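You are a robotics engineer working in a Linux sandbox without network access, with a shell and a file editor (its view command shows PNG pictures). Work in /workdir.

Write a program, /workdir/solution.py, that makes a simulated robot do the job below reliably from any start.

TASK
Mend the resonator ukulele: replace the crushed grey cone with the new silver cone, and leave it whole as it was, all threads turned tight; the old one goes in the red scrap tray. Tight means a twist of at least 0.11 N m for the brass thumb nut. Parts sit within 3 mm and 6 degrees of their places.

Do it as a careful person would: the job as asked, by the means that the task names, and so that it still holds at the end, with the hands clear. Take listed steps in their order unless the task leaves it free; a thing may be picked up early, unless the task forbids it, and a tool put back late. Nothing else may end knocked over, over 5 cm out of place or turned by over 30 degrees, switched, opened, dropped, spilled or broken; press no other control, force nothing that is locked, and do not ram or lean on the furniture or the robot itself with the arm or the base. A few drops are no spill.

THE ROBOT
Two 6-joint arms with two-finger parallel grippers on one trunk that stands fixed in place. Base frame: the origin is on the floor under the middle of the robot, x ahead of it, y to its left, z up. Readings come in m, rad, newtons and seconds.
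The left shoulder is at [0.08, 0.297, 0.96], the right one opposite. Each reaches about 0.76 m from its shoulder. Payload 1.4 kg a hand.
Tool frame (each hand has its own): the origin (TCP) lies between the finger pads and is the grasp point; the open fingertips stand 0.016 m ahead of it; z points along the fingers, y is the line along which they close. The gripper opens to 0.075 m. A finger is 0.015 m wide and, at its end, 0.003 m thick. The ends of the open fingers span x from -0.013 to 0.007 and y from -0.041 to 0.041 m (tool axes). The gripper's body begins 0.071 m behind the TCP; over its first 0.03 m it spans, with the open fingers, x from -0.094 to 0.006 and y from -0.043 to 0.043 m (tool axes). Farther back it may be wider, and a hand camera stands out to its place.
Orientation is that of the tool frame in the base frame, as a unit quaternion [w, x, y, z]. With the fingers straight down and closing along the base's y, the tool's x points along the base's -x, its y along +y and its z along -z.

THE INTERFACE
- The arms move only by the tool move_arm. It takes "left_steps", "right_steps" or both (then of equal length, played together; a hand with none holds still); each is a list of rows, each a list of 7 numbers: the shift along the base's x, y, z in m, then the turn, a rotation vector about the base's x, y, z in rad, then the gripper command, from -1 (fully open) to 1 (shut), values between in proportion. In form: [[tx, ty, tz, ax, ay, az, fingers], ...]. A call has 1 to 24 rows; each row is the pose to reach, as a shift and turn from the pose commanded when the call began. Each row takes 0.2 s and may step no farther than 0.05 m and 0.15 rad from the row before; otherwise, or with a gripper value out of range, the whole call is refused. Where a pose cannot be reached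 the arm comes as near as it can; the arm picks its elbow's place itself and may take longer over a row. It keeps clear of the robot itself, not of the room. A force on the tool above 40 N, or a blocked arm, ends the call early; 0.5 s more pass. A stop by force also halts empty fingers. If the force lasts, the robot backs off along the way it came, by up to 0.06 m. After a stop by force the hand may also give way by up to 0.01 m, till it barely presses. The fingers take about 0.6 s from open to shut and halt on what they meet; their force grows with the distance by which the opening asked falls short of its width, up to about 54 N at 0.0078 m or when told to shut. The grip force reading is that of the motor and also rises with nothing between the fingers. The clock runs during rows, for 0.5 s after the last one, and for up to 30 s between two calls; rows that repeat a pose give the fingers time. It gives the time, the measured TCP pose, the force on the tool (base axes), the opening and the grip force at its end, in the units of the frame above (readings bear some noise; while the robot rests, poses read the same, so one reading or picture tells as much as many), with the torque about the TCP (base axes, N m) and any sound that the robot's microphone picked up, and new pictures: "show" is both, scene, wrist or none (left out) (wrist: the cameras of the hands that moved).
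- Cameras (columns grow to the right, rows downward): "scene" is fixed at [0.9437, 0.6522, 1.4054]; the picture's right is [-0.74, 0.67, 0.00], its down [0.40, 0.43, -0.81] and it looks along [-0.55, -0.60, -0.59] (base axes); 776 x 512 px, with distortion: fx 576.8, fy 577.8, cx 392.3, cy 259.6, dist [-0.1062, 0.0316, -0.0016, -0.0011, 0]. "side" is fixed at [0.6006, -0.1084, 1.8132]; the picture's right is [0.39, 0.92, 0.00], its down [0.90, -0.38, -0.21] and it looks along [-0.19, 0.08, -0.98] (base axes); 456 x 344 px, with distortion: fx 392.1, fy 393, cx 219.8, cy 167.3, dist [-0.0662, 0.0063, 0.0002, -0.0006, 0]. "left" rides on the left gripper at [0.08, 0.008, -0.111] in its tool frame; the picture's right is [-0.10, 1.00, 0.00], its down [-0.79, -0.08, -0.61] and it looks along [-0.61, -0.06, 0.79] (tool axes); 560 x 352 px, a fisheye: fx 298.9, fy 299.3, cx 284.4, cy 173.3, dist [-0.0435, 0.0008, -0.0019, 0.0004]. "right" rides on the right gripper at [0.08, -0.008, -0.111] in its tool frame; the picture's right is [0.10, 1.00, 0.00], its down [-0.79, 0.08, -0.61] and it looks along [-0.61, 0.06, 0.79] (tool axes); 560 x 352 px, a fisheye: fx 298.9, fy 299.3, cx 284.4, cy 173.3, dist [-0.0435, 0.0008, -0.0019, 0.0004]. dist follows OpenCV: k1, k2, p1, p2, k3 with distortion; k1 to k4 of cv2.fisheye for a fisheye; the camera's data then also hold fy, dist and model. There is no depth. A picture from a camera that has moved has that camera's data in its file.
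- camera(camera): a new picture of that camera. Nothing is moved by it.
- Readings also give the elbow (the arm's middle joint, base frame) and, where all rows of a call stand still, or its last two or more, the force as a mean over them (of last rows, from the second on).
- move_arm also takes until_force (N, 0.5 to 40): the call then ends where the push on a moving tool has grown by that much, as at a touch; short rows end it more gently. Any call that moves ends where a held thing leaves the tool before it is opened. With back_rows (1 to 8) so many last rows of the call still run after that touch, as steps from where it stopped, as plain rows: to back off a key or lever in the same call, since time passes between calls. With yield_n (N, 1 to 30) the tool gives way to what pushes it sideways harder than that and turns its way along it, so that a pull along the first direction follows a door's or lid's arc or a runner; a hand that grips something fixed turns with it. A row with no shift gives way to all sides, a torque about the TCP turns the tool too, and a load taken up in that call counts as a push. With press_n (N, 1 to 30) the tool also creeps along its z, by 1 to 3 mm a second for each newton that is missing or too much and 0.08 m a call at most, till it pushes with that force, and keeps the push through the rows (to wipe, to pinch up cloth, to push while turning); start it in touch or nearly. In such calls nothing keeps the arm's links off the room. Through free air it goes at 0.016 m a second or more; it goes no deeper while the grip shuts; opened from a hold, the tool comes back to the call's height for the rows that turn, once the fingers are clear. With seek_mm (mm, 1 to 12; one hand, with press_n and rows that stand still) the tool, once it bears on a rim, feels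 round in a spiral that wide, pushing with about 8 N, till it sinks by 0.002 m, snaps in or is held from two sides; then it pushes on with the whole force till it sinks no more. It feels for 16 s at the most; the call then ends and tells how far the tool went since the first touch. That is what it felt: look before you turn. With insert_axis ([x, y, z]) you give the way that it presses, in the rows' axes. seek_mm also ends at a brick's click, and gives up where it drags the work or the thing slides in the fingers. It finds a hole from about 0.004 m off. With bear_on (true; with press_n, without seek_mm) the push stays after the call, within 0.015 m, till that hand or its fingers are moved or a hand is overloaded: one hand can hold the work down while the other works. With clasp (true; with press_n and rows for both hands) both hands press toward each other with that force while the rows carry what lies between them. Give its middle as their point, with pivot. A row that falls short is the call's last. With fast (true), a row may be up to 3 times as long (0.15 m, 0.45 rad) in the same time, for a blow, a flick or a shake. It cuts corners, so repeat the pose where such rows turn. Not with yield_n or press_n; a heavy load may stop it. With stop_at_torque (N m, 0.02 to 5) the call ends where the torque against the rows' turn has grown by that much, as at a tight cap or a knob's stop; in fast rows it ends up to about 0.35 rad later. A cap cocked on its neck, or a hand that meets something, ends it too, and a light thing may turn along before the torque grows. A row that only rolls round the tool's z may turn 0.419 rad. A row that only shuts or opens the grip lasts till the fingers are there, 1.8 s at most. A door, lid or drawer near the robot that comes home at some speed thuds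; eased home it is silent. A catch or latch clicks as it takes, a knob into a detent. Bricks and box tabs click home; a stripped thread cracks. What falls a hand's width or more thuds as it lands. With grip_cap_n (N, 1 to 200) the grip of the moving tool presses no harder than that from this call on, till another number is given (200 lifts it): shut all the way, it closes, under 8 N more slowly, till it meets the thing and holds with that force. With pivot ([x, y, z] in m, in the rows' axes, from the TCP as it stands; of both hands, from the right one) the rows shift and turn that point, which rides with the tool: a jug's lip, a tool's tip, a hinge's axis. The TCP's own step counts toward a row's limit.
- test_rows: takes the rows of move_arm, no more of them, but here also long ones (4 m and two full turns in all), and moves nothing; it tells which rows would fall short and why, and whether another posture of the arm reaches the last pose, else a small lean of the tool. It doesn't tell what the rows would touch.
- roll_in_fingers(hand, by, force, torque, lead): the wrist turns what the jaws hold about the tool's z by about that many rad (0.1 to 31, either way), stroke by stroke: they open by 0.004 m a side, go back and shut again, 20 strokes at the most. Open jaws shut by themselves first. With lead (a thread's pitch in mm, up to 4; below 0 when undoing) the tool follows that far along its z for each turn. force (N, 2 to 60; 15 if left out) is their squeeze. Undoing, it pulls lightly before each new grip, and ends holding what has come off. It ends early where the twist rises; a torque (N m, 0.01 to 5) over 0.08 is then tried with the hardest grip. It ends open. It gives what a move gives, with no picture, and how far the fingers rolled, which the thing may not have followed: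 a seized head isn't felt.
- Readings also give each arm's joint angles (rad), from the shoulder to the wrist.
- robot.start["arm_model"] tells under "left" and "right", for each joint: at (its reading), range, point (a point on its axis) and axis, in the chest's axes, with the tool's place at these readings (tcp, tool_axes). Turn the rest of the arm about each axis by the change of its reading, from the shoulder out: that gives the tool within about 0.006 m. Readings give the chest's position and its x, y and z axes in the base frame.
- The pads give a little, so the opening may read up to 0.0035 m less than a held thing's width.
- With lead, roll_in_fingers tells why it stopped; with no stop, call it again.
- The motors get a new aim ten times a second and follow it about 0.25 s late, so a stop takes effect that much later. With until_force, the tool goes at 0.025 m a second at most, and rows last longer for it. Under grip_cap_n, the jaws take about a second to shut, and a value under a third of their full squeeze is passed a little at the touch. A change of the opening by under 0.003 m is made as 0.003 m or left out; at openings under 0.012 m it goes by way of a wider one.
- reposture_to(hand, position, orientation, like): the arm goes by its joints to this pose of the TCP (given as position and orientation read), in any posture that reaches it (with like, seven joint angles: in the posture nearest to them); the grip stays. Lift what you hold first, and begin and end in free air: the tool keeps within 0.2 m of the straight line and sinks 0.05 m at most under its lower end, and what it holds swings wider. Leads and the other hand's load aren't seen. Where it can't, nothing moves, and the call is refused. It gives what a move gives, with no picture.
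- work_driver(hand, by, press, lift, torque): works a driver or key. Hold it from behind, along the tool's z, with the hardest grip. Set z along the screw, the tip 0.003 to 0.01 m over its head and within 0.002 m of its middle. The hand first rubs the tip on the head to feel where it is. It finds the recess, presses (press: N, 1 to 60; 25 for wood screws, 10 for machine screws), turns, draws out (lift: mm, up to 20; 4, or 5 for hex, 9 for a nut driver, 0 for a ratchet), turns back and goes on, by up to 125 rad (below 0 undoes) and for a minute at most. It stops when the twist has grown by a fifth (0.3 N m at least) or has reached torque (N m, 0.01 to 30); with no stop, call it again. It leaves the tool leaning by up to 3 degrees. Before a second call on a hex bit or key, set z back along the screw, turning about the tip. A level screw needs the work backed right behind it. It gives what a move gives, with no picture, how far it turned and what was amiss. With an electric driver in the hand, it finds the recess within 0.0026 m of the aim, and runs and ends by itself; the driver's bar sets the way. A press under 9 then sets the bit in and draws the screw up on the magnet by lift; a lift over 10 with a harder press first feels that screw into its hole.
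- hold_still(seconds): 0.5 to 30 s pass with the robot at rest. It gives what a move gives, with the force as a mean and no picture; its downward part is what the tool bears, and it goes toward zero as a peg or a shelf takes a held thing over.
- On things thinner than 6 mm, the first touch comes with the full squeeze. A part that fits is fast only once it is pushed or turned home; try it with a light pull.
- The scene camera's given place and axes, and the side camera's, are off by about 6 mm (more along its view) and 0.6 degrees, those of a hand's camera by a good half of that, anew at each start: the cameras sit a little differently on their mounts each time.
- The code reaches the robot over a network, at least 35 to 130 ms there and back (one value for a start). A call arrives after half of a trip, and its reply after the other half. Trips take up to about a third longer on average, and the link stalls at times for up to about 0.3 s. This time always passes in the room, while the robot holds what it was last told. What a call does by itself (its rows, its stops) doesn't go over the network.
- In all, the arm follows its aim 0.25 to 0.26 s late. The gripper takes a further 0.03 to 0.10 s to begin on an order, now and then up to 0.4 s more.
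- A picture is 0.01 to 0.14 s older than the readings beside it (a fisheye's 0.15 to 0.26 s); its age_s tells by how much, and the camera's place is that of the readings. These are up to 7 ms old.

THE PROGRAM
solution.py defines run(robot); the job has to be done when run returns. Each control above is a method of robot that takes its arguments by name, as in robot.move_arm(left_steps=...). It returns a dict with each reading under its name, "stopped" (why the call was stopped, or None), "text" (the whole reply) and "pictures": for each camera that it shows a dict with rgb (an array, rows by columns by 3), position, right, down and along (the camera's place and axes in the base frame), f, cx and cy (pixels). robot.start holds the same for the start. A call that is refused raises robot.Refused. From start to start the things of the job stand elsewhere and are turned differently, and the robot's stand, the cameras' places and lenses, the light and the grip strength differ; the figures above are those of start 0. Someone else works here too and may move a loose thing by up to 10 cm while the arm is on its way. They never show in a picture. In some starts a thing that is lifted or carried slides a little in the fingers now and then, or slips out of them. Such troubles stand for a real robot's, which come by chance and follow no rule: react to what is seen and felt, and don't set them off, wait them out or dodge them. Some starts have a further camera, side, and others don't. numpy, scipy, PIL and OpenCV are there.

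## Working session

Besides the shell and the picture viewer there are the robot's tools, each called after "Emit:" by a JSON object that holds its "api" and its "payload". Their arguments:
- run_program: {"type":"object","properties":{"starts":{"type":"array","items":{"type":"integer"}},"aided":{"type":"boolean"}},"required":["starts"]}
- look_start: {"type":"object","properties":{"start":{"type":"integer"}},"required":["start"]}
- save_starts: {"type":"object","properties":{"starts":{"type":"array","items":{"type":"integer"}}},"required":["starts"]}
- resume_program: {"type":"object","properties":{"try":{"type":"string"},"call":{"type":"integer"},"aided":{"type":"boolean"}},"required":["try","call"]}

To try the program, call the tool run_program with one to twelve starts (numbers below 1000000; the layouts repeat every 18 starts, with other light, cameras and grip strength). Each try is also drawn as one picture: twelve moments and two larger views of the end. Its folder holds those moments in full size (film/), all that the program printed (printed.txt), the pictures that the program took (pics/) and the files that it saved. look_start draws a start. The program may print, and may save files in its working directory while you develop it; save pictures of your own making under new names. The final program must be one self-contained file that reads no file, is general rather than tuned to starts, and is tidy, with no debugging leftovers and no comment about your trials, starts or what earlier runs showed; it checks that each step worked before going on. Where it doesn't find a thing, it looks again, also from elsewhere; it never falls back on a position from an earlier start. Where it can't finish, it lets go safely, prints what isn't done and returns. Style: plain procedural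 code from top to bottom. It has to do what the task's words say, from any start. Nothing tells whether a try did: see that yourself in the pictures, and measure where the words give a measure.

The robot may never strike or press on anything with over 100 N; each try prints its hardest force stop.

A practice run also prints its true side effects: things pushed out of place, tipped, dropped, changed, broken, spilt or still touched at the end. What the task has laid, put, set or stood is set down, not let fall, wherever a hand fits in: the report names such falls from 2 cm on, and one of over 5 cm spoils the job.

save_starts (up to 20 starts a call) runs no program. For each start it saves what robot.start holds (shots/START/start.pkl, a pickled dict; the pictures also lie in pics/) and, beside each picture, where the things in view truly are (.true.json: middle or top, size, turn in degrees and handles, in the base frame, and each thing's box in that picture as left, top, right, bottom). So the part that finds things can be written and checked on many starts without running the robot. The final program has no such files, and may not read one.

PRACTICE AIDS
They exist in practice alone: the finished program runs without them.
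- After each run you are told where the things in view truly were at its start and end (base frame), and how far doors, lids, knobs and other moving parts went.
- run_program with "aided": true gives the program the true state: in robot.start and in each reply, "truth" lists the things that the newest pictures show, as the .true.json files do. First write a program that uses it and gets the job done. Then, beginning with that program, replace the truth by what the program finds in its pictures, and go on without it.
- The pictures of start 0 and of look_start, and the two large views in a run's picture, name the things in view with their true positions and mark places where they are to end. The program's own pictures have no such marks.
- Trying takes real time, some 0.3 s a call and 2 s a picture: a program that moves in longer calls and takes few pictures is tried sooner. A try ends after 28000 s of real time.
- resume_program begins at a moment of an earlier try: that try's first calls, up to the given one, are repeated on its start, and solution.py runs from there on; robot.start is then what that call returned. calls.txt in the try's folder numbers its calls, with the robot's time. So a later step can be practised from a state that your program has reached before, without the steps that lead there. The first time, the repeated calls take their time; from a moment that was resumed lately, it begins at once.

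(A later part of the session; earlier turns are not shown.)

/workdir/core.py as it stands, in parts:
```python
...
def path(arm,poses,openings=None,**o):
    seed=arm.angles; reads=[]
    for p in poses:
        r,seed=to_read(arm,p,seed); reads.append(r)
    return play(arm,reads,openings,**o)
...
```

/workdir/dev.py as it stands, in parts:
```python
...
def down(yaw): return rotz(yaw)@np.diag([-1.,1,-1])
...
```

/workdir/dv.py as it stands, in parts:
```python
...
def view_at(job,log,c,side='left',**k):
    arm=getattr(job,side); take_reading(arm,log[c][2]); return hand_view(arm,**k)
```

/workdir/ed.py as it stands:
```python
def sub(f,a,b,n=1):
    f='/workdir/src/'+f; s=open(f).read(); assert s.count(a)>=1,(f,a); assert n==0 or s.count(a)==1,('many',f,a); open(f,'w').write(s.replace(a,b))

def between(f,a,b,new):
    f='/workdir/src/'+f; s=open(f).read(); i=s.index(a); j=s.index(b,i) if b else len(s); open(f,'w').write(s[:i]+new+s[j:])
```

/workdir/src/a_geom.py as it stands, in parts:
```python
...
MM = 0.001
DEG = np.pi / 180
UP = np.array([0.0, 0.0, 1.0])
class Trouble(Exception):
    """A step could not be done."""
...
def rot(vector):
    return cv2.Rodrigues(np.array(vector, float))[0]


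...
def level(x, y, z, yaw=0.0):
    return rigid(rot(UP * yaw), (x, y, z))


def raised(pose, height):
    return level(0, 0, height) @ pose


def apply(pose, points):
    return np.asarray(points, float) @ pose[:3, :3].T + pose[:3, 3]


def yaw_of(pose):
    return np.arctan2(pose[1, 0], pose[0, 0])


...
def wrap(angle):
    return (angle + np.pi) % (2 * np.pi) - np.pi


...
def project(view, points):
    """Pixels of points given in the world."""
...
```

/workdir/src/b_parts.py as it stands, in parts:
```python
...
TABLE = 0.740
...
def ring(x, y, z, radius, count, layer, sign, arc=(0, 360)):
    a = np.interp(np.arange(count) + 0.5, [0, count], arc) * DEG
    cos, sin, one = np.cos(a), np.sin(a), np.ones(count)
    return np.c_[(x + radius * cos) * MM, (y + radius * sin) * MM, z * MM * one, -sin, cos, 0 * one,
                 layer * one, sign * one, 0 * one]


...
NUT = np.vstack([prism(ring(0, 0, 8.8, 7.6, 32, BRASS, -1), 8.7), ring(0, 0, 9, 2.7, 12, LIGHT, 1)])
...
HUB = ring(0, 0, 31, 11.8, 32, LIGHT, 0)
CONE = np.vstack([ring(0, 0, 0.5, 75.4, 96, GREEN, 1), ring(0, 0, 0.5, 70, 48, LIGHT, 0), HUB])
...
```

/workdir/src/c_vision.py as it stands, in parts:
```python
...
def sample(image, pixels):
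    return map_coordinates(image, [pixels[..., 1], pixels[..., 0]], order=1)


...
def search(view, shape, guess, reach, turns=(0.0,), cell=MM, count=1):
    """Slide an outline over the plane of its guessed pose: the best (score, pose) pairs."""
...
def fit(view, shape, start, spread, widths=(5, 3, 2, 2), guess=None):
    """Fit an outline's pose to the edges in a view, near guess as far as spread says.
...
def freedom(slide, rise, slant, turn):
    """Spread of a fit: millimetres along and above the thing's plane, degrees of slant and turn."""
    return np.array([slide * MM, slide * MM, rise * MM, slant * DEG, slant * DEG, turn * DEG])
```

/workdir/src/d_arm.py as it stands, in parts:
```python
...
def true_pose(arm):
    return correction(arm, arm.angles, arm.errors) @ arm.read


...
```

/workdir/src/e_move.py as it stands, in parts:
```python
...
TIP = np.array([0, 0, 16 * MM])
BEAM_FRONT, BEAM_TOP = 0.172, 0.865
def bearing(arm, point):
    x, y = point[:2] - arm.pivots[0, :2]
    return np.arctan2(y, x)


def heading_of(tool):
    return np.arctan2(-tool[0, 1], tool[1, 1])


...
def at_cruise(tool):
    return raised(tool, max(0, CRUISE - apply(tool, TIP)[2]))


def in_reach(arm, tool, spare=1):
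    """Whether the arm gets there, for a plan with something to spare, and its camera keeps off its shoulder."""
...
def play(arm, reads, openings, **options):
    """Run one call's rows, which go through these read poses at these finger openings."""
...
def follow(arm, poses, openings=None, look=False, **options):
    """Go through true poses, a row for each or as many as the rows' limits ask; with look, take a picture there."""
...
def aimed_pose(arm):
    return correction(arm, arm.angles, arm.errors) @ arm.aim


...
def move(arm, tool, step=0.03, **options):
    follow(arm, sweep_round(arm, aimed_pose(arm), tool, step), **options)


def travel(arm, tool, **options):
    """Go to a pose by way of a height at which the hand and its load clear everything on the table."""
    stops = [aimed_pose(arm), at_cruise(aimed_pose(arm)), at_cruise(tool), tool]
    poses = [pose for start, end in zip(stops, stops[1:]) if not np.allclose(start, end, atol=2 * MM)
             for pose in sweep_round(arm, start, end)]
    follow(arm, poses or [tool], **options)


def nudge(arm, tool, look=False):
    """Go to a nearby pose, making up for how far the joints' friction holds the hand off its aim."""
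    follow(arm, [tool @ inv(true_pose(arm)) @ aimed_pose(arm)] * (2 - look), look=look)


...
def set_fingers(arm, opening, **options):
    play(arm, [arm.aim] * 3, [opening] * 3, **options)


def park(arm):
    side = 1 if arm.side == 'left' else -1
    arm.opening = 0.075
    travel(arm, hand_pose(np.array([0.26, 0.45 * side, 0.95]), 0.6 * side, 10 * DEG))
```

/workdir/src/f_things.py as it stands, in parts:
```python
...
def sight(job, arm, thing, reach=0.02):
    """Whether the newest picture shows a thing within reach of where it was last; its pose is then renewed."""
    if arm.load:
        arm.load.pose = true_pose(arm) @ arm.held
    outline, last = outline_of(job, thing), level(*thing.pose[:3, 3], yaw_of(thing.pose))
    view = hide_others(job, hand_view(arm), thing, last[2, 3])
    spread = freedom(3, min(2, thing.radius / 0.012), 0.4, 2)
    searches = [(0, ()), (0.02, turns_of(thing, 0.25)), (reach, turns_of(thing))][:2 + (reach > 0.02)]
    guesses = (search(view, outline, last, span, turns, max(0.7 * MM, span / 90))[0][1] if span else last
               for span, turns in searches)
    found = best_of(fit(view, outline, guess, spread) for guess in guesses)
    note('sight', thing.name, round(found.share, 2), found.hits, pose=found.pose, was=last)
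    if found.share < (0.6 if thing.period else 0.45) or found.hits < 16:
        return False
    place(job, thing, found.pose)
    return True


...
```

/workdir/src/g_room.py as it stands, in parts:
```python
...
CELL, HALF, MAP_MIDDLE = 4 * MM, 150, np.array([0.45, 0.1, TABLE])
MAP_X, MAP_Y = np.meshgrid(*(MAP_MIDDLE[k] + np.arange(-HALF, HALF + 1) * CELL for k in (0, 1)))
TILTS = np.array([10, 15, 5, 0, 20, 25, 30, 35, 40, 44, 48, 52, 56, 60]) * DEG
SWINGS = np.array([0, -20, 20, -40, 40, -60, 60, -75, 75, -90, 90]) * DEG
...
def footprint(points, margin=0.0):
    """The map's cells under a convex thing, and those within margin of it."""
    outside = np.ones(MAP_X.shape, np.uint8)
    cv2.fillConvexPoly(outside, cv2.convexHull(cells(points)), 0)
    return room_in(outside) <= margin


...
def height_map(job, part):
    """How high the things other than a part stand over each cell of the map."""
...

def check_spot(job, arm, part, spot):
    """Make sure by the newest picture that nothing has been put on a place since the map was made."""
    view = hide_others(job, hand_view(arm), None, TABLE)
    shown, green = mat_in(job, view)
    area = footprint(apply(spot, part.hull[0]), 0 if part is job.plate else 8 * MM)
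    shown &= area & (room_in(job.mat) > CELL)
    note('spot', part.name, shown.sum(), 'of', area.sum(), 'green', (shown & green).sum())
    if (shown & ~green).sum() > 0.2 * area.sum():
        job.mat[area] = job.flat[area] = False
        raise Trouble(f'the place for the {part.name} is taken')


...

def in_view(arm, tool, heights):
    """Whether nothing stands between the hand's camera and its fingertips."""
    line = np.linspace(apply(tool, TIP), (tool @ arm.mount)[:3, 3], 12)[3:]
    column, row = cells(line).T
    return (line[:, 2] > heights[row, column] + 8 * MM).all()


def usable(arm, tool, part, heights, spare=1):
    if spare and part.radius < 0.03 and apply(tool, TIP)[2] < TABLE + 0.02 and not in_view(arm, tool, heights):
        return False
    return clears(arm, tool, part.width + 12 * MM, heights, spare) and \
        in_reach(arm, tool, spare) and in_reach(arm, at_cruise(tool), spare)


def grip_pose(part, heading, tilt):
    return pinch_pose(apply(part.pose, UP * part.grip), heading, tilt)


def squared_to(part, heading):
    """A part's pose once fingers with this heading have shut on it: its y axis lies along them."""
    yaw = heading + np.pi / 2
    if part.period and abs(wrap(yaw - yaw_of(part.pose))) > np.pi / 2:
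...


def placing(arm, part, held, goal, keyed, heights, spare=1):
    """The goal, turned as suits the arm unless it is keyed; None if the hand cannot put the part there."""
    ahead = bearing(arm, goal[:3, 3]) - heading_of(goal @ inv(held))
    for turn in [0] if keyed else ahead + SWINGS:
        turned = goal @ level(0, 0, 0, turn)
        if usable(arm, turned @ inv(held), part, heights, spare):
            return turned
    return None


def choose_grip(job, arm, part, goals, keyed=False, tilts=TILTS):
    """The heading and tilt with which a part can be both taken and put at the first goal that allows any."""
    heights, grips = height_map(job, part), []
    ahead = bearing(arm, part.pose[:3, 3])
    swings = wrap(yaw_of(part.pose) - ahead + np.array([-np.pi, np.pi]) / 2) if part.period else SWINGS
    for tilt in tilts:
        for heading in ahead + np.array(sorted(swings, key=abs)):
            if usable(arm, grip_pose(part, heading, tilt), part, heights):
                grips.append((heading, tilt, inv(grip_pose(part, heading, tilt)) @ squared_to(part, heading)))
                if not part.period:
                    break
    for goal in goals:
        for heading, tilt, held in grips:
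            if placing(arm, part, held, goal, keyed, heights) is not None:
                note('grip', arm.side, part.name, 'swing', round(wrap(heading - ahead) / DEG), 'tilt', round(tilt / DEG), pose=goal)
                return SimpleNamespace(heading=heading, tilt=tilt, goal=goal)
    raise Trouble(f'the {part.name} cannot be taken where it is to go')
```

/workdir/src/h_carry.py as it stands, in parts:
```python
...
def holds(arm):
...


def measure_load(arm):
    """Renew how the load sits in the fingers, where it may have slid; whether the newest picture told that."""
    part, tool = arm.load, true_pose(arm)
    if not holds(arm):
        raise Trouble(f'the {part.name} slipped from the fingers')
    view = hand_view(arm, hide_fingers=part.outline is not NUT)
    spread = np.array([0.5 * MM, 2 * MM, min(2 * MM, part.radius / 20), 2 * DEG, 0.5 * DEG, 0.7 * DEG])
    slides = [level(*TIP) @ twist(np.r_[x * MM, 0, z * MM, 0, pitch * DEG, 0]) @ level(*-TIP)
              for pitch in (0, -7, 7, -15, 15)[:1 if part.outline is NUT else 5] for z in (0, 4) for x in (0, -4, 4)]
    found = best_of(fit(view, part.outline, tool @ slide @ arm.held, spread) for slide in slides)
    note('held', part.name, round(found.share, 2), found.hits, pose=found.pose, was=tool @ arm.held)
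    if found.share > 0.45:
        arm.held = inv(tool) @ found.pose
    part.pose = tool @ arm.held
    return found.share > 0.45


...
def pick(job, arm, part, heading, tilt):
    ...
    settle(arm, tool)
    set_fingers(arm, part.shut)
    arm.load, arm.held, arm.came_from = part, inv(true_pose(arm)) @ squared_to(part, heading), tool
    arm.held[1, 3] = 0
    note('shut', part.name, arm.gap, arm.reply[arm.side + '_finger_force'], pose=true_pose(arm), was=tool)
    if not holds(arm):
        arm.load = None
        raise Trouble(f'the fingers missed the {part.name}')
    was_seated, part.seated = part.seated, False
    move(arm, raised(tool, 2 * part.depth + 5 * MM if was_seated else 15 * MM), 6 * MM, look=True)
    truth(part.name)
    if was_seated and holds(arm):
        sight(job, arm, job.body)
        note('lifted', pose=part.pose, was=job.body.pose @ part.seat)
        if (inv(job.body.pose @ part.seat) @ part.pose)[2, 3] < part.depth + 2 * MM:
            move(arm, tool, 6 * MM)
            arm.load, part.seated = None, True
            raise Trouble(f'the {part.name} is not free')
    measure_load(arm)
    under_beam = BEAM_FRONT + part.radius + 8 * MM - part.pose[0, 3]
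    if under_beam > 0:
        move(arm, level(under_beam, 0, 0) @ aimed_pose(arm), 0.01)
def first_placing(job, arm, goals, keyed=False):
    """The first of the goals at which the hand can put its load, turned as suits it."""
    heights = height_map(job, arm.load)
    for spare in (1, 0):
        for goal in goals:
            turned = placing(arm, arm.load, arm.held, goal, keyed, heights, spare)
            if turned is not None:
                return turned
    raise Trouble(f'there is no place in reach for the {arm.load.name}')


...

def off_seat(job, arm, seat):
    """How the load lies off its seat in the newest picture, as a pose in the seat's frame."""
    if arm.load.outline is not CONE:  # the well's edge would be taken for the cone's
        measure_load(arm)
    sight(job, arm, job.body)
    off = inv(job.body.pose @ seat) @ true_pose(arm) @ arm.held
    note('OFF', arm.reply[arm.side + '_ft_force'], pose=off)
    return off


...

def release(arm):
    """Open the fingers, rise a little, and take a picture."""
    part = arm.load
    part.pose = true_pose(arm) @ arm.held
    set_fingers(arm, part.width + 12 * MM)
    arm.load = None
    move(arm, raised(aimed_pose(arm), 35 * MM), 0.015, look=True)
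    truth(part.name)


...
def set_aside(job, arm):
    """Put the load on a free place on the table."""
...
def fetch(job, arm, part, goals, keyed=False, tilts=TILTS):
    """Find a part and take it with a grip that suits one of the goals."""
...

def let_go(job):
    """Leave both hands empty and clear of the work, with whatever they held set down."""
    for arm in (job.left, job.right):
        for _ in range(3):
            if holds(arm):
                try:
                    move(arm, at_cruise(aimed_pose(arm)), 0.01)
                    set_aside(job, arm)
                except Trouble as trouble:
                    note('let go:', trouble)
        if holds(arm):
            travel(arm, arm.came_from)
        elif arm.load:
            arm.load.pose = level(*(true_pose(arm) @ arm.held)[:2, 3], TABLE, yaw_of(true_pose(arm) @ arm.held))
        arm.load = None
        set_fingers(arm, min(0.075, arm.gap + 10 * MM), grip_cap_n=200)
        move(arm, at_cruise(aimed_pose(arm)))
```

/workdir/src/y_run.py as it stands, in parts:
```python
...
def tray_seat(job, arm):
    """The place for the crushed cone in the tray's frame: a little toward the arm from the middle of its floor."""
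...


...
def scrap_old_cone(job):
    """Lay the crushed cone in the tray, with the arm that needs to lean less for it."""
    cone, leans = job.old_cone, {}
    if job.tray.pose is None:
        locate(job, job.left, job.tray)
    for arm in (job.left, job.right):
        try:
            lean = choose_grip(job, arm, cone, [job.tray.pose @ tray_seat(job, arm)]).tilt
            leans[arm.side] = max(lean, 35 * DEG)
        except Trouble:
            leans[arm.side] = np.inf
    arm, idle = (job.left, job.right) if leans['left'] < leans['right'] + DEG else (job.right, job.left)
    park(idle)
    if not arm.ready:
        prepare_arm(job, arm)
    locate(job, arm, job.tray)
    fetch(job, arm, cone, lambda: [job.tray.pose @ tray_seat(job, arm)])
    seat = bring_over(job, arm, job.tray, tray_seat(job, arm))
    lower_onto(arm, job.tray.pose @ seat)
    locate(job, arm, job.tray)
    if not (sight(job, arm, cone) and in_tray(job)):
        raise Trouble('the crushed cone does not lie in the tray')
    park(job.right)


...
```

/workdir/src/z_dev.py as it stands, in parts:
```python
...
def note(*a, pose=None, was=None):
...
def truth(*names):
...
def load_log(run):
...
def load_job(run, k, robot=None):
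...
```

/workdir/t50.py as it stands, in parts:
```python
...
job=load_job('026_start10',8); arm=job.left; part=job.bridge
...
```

```bash
cd /workdir && cp -r src src_bak_026 && cat > e1.py <<'E'
from ed import *
between('h_carry.py','def off_seat','def release','''def over_seat(job, arm, seat, height, aside):
    """The tool's pose with the load level over its seat; where that is out of reach, with the load as it hangs."""
    goal, now = job.body.pose @ seat @ level(aside, 0, height), true_pose(arm)
    tool = goal @ inv(arm.held)
    return tool if in_reach(arm, tool, 0) else level(*(goal - now @ arm.held)[:3, 3]) @ now


def off_seat(job, arm, seat):
    """How the load lies off its seat in the newest picture, as a pose in the seat's frame."""
    if arm.load.outline is not CONE:  # the well's edge would be taken for the cone's
        measure_load(arm)
    sight(job, arm, job.body)
    off = inv(job.body.pose @ seat) @ true_pose(arm) @ arm.held
    note('OFF', arm.reply[arm.side + '_ft_force'], pose=off)
    return off


def stir(arm, goal, off):
    """Bearing lightly on a rim, feel round the goal in shrinking circles, wide enough for the joints' play."""
    force, depth = arm.reply[arm.side + '_ft_force'][2], arm.load.depth
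    sink = depth / 3 + max(0, off[2, 3] - depth) if force < 1.5 else max(2.5 - force, -10) * 0.4 * MM
    centre = goal @ level(*-0.7 * off[:2, 3], 0, -yaw_of(off) * bool(arm.load.period)) @ inv(goal) @ aimed_pose(arm)
    sizes, along = np.interp(range(21), [0, 2, 6, 19, 20], [0.4, 1, 1, 0.15, 0]) * MM, rot(UP * heading_of(centre))
    steps = [(4 * size * np.sin(1.05 * k), 6 * size * np.cos(1.05 * k), -min(sink, (k + 1) * MM / 2))
             for k, size in enumerate(sizes)]
    follow(arm, [level(*along @ step) @ centre for step in steps], look=True)


def press_home(job, arm, seat):
    """Lower the load by sight onto its stud, pin or well, stir it till it drops in, and press it down.

    A nut is first set beside the middle of its stud's top: that tells how far from the camera it truly is.
    """
    part, aside = arm.load, 3 * MM * (arm.load.outline is NUT)
    first, caught = (-5, part.depth - 3 * MM) if part.period else (-3.5, part.depth / 2)
    near = min(part.depth, 6 * MM)
    for _ in range(3):
        for rise in (7, 4, 2.5, first):
            nudge(arm, over_seat(job, arm, seat, part.depth + rise * MM, aside), look=True)
            off = off_seat(job, arm, seat)
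        if aside:
            line = (arm.mount - arm.held)[:3, 3]
            arm.held = level(*line * (part.depth - off[2, 3]) / (true_pose(arm)[2, :3] @ line)) @ arm.held
            off = off_seat(job, arm, seat)
        for _ in range(6):
            if off[2, 3] < caught or norm(off[:2, 3]) > 7 * MM:
                break
            stir(arm, job.body.pose @ seat, off)
            off = off_seat(job, arm, seat)
        if off[2, 3] < caught and norm(off[:2, 3]) < near:
            move(arm, raised(true_pose(arm), -off[2, 3] - 3 * MM), 6 * MM, look=True)
            off = off_seat(job, arm, seat)
            truth(part.name)
            if holds(arm) and off[2, 3] < near / 2 and norm(off[:2, 3]) < near:
                return
        move(arm, raised(true_pose(arm), part.depth + 12 * MM - off[2, 3]), 3 * MM, look=True)
        measure_load(arm)
    raise Trouble(f'the {part.name} does not go into its seat')


''')
sub('h_carry.py','''    spread = np.array([0.5 * MM, 2 * MM, min(2 * MM, part.radius / 20), 2 * DEG, 0.5 * DEG, 0.7 * DEG])
''','''    rise = 0.05 * MM if part.outline is NUT else min(2 * MM, part.radius / 20)
    spread = np.array([0.5 * MM, 2 * MM, rise, 2 * DEG, 0.5 * DEG, 0.7 * DEG])
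''')
between('h_carry.py','def let_go',None,'''def let_go(job):
    """Leave both hands empty and clear of the work, with whatever they held set down."""
    for arm in (job.left, job.right):
        for _ in range(3):
            if holds(arm):
                try:
                    set_aside(job, arm)
                except Trouble as trouble:
                    note('let go:', trouble)
        if holds(arm):
            travel(arm, arm.came_from)
            release(arm)
        elif arm.load:
            arm.load.pose = level(*(true_pose(arm) @ arm.held)[:2, 3], TABLE, yaw_of(true_pose(arm) @ arm.held))
        arm.load = None
        set_fingers(arm, min(0.075, arm.gap + 10 * MM), grip_cap_n=200)
        park(arm)
''')
sub('h_carry.py','''    was_seated, part.seated = part.seated, False
''','''    was_seated, part.seated = part.seated, False
    if part is job.new_cone and part.pose[2, 3] < TABLE + 15 * MM:
        arm.came_from = way_out(job, part) @ tool
        move(arm, raised(tool, 2 * MM))
        move(arm, raised(tool := arm.came_from, 2 * MM), 5 * MM)
''')
sub('g_room.py','''def check_spot''','''def way_out(job, part):
    """The shift along the table that draws a part from under a rag or the like that lies against its rim."""
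    offsets = np.stack([MAP_X, MAP_Y], -1)[job.clutter] - part.pose[:2, 3]
    x, y = offsets[norm(offsets, axis=1) < part.radius + 0.05].sum(0)
    heights = height_map(job, part)
    taken = (heights > TABLE) & (MAP_X > BEAM_FRONT + 2 * CELL) & ~footprint(apply(part.pose, part.hull[0]), CELL)
    for turn in SWINGS[:7] if x or y else ():
        shift = level(*rot(UP * (np.arctan2(y, x) + turn)) @ [-0.04, 0, 0])
        if not (taken & footprint(apply(shift @ part.pose, part.hull[0]))).any():
            return shift
    return np.eye(4)


def check_spot''')
between('g_room.py','def choose_grip',None,'''def choose_grip(job, arm, part, goals, keyed=False, tilts=TILTS):
    """The heading and tilt with which a part can be both taken and put at the first goal that allows any."""
    heights, ahead = height_map(job, part), bearing(arm, part.pose[:3, 3])
    swings = wrap(yaw_of(part.pose) - ahead + np.array([-np.pi, np.pi]) / 2) if part.period else SWINGS
    for spare in (1, 0.5, 0):
        grips = []
        for tilt in tilts:
            for heading in ahead + np.array(sorted(swings, key=abs)):
                if usable(arm, grip_pose(part, heading, tilt), part, heights, spare):
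                    grips.append((heading, tilt, inv(grip_pose(part, heading, tilt)) @ squared_to(part, heading)))
                    if not part.period:
                        break
        for goal in goals:
            for heading, tilt, held in grips:
                if placing(arm, part, held, goal, keyed, heights, spare) is not None:
                    note('grip', arm.side, part.name, 'swing', round(wrap(heading - ahead) / DEG), 'tilt', round(tilt / DEG), 'spare', spare, pose=goal)
                    return SimpleNamespace(heading=heading, tilt=tilt, goal=goal, spare=spare)
    raise Trouble(f'the {part.name} cannot be taken where it is to go')
''')
sub('g_room.py','''def in_view(arm, tool, heights):''','''def in_view(arm, tool, heights, spare):''')
sub('g_room.py','''heights[row, column] + 8 * MM).all()''','''heights[row, column] + (24 * spare - 12) * MM).all()''')
sub('g_room.py','''    if spare and part.radius < 0.03 and apply(tool, TIP)[2] < TABLE + 0.02 and not in_view(arm, tool, heights):
        return False''','''    if part.radius < 0.03 and apply(tool, TIP)[2] < TABLE + 0.02 and not in_view(arm, tool, heights, spare):
        return False''')
sub('g_room.py','''    for turn in [0] if keyed else ahead + SWINGS:''','''    for turn in np.arange(0, 6, part.period) if keyed else ahead + SWINGS:''')
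sub('h_carry.py','for spare in (1, 0):','for spare in (1, 0.5, 0):')
sub('y_run.py','''            lean = choose_grip(job, arm, cone, [job.tray.pose @ tray_seat(job, arm)]).tilt
            leans[arm.side] = max(lean, 35 * DEG)''','''            grip = choose_grip(job, arm, cone, [job.tray.pose @ tray_seat(job, arm)])
            leans[arm.side] = max(grip.tilt, 35 * DEG) + 1 - grip.spare''')
sub('f_things.py','(0.6 if thing.period else 0.45)','(0.45 if thing.outline is NUT else 0.6)')
E
python3 e1.py && cat > x2.py <<'E'
arm, cone = job.left, job.new_cone
def tc(): return [(t['name'], t['centre'], t.get('yaw')) for t in arm.reply.get('truth', []) if 'cloth' in t['name'] or 'rag' in t['name']]
shift = way_out(job, cone); note('DONE shift', shift[:2, 3] * 1e3, cone.pose[:2, 3] * 1e3, tc())
fetch(job, arm, cone, lambda: [job.body.pose @ cone.seat])
home = arm.came_from
travel(arm, at_cruise(job.body.pose @ first_placing(job, arm, [job.body.pose @ cone.seat]) @ inv(job.body.pose @ arm.held)) if 0 else at_cruise(first_placing(job, arm, [job.body.pose @ cone.seat]) @ inv(arm.held)), look=True)
job.robot.camera(camera='scene')
E
python3 build.py dev last=0 noretry extra=x2.py; python3 t50.py | grep -c . ; grep -h "sight .*cone" runs/02[0-6]*/notes.txt | awk '{print $4,$6}' | sort | uniq -c | head -60 | tr '\n' ';'
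```

```text
1565 lines
1
      1 crushed 0.78;      1 crushed 0.79;      1 crushed 0.85;      1 crushed 0.92;      1 crushed 0.94;      2 crushed 0.96;      1 crushed 0.97;      1 crushed 0.98;      1 new 0.26;      1 new 0.54;      2 new 0.56;      1 new 0.57;      2 new 0.58;      1 new 0.59;      1 new 0.63;      1 new 0.65;      1 new 0.66;      1 new 0.69;      2 new 0.7;      2 new 0.72;      2 new 0.73;      2 new 0.74;      1 new 0.75;      3 new 0.76;      1 new 0.78;      1 new 0.79;      2 new 0.8;      5 new 0.83;      1 new 0.85;      1 new 0.86;      1 new 0.87;      1 new 0.88;      3 new 0.91;Traceback (most recent call last):
  File "/workdir/t50.py", line 9, in <module>
    print(round(sw/DEG),round(tilt/DEG),in_view(arm,t,H),clears(arm,t,16*MM,H),in_reach(arm,t),in_reach(arm,at_cruise(t)),'goal',[placing(arm,part,held,g@level(0,0,0,a),True,H) is not None for a in (0,np.pi)], [round(wrap(heading_of(g@level(0,0,0,a)@inv(held))-bearing(arm,g[:3,3]))/DEG) for a in (0,np.pi)])
                                        ~~~~~~~^^^^^^^^^
TypeError: in_view() missing 1 required positional argument: 'spare'
```

```bash
cd /workdir && cat > t51.py <<'E'
from dv import *
import re,os
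for d in sorted(_g.glob('runs/0[12]*')):
    run=d[5:]
    if not os.path.exists(d+'/step07.pkl'): continue
    try: job=load_job(run,7); log=load_log(run)
    except Exception as e: continue
    for m in re.finditer(r'#(\d+) t\d+ sight new cone (\S+)',open(d+'/notes.txt').read()):
        c=int(m[1]); v=view_at(job,log,c); p=job.new_cone.pose
        if run=='026_start7' and c>200: p=job.body.pose@job.new_cone.seat
        p=search(v,CONE,p,0.02)[0][1]
        f=fit(v,CONE,p,freedom(3,2,.4,2)); h=fit(v,HUB,f.pose,freedom(1,1,.1,.1),(2,2))
        pts=apply(f.pose,ring(0,0,10,50,40,0,0)[:,:3]); px=project(v,pts); ok=sample(v.clear,px)>.99
        rim=apply(f.pose,ring(0,0,0,72.5,40,0,0)[:,:3]); rx=project(v,rim); ok2=sample(v.clear,rx)>.99
        print(run,c,m[2],round(f.share,2),'hub',h.hits,round(h.share,2),'light',np.median(sample(v.layers[0],px)[ok]).round(),np.median(sample(v.layers[0],rx)[ok2]).round(), np.median(v.layers[0]).round())
E
python3 t51.py
```

```text
Traceback (most recent call last):
  File "/workdir/t51.py", line 3, in <module>
    for d in sorted(_g.glob('runs/0[12]*')):
                    ^^
NameError: name '_g' is not defined
```

```bash
cd /workdir && sed -i 's/^import re,os/import re,os,glob as _g/' t51.py && python3 t51.py
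```

```text
020_start7 21 0.73 0.73 hub 32 1.0 light 142.0 230.0 133.0
020_start7 156 0.83 0.83 hub 32 1.0 light 152.0 232.0 135.0
020_start7 157 0.83 0.84 hub 23 0.72 light 142.0 202.0 138.0
021_start1 21 0.65 0.65 hub 32 1.0 light 111.0 170.0 80.0
021_start1 144 0.69 0.68 hub 16 0.5 light 115.0 102.0 58.0
021_start1 145 0.78 0.79 hub 21 0.66 light 117.0 97.0 62.0
021_start13 21 0.76 0.78 hub 25 0.78 light 156.0 169.0 124.0
021_start13 163 0.83 0.82 hub 29 0.91 light 155.0 164.0 120.0
021_start13 164 0.7 0.7 hub 22 0.69 light 149.0 133.0 117.0
021_start4 21 0.73 0.74 hub 27 0.84 light 136.0 191.0 113.0
021_start4 169 0.75 0.74 hub 29 0.91 light 122.0 168.0 96.0
021_start4 170 0.56 0.61 hub 18 0.56 light 140.0 182.0 115.0
026_start1 21 0.66 0.66 hub 32 1.0 light 107.0 170.0 91.0
026_start1 161 0.72 0.72 hub 17 0.53 light 116.0 100.0 58.0
026_start1 162 0.79 0.8 hub 22 0.69 light 107.0 89.0 56.0
026_start10 21 0.91 0.91 hub 26 0.81 light 166.0 236.0 136.0
026_start10 145 0.91 0.89 hub 27 0.84 light 182.0 239.0 138.0
026_start10 146 0.91 0.92 hub 25 0.78 light 161.0 189.0 131.0
026_start12 21 0.72 0.73 hub 30 0.94 light 113.0 176.0 103.0
026_start12 163 0.76 0.78 hub 18 0.56 light 137.0 130.0 77.0
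026_start12 164 0.83 0.82 hub 22 0.69 light 126.0 123.0 75.0
026_start4 21 0.76 0.76 hub 30 0.94 light 135.0 194.0 113.0
026_start4 153 0.7 0.71 hub 31 0.97 light 131.0 181.0 103.0
026_start4 154 0.63 0.63 hub 16 0.5 light 128.0 167.0 107.0
026_start7 21 0.86 0.86 hub 32 1.0 light 151.0 243.0 140.0
026_start7 173 0.8 0.81 hub 32 1.0 light 156.0 226.0 139.0
026_start7 174 0.83 0.83 hub 25 0.78 light 136.0 184.0 132.0
026_start7 221 0.26 0.13 hub 0 0.0 light 51.0 125.0 135.0
026_start7 222 0.56 0.24 hub 0 0.0 light 61.0 139.0 133.0
026_start7 224 0.58 0.23 hub 0 0.0 light 56.0 82.0 123.0
026_start7 225 0.58 0.07 hub 0 0.0 light 50.0 105.0 123.0
026_start7 243 0.57 0.18 hub 0 0.0 light 49.0 119.0 123.0
026_start7 245 0.59 0.2 hub 0 0.0 light 60.0 80.0 128.0
026_start7 246 0.54 0.13 hub 0 0.0 light 51.0 98.0 121.0
```

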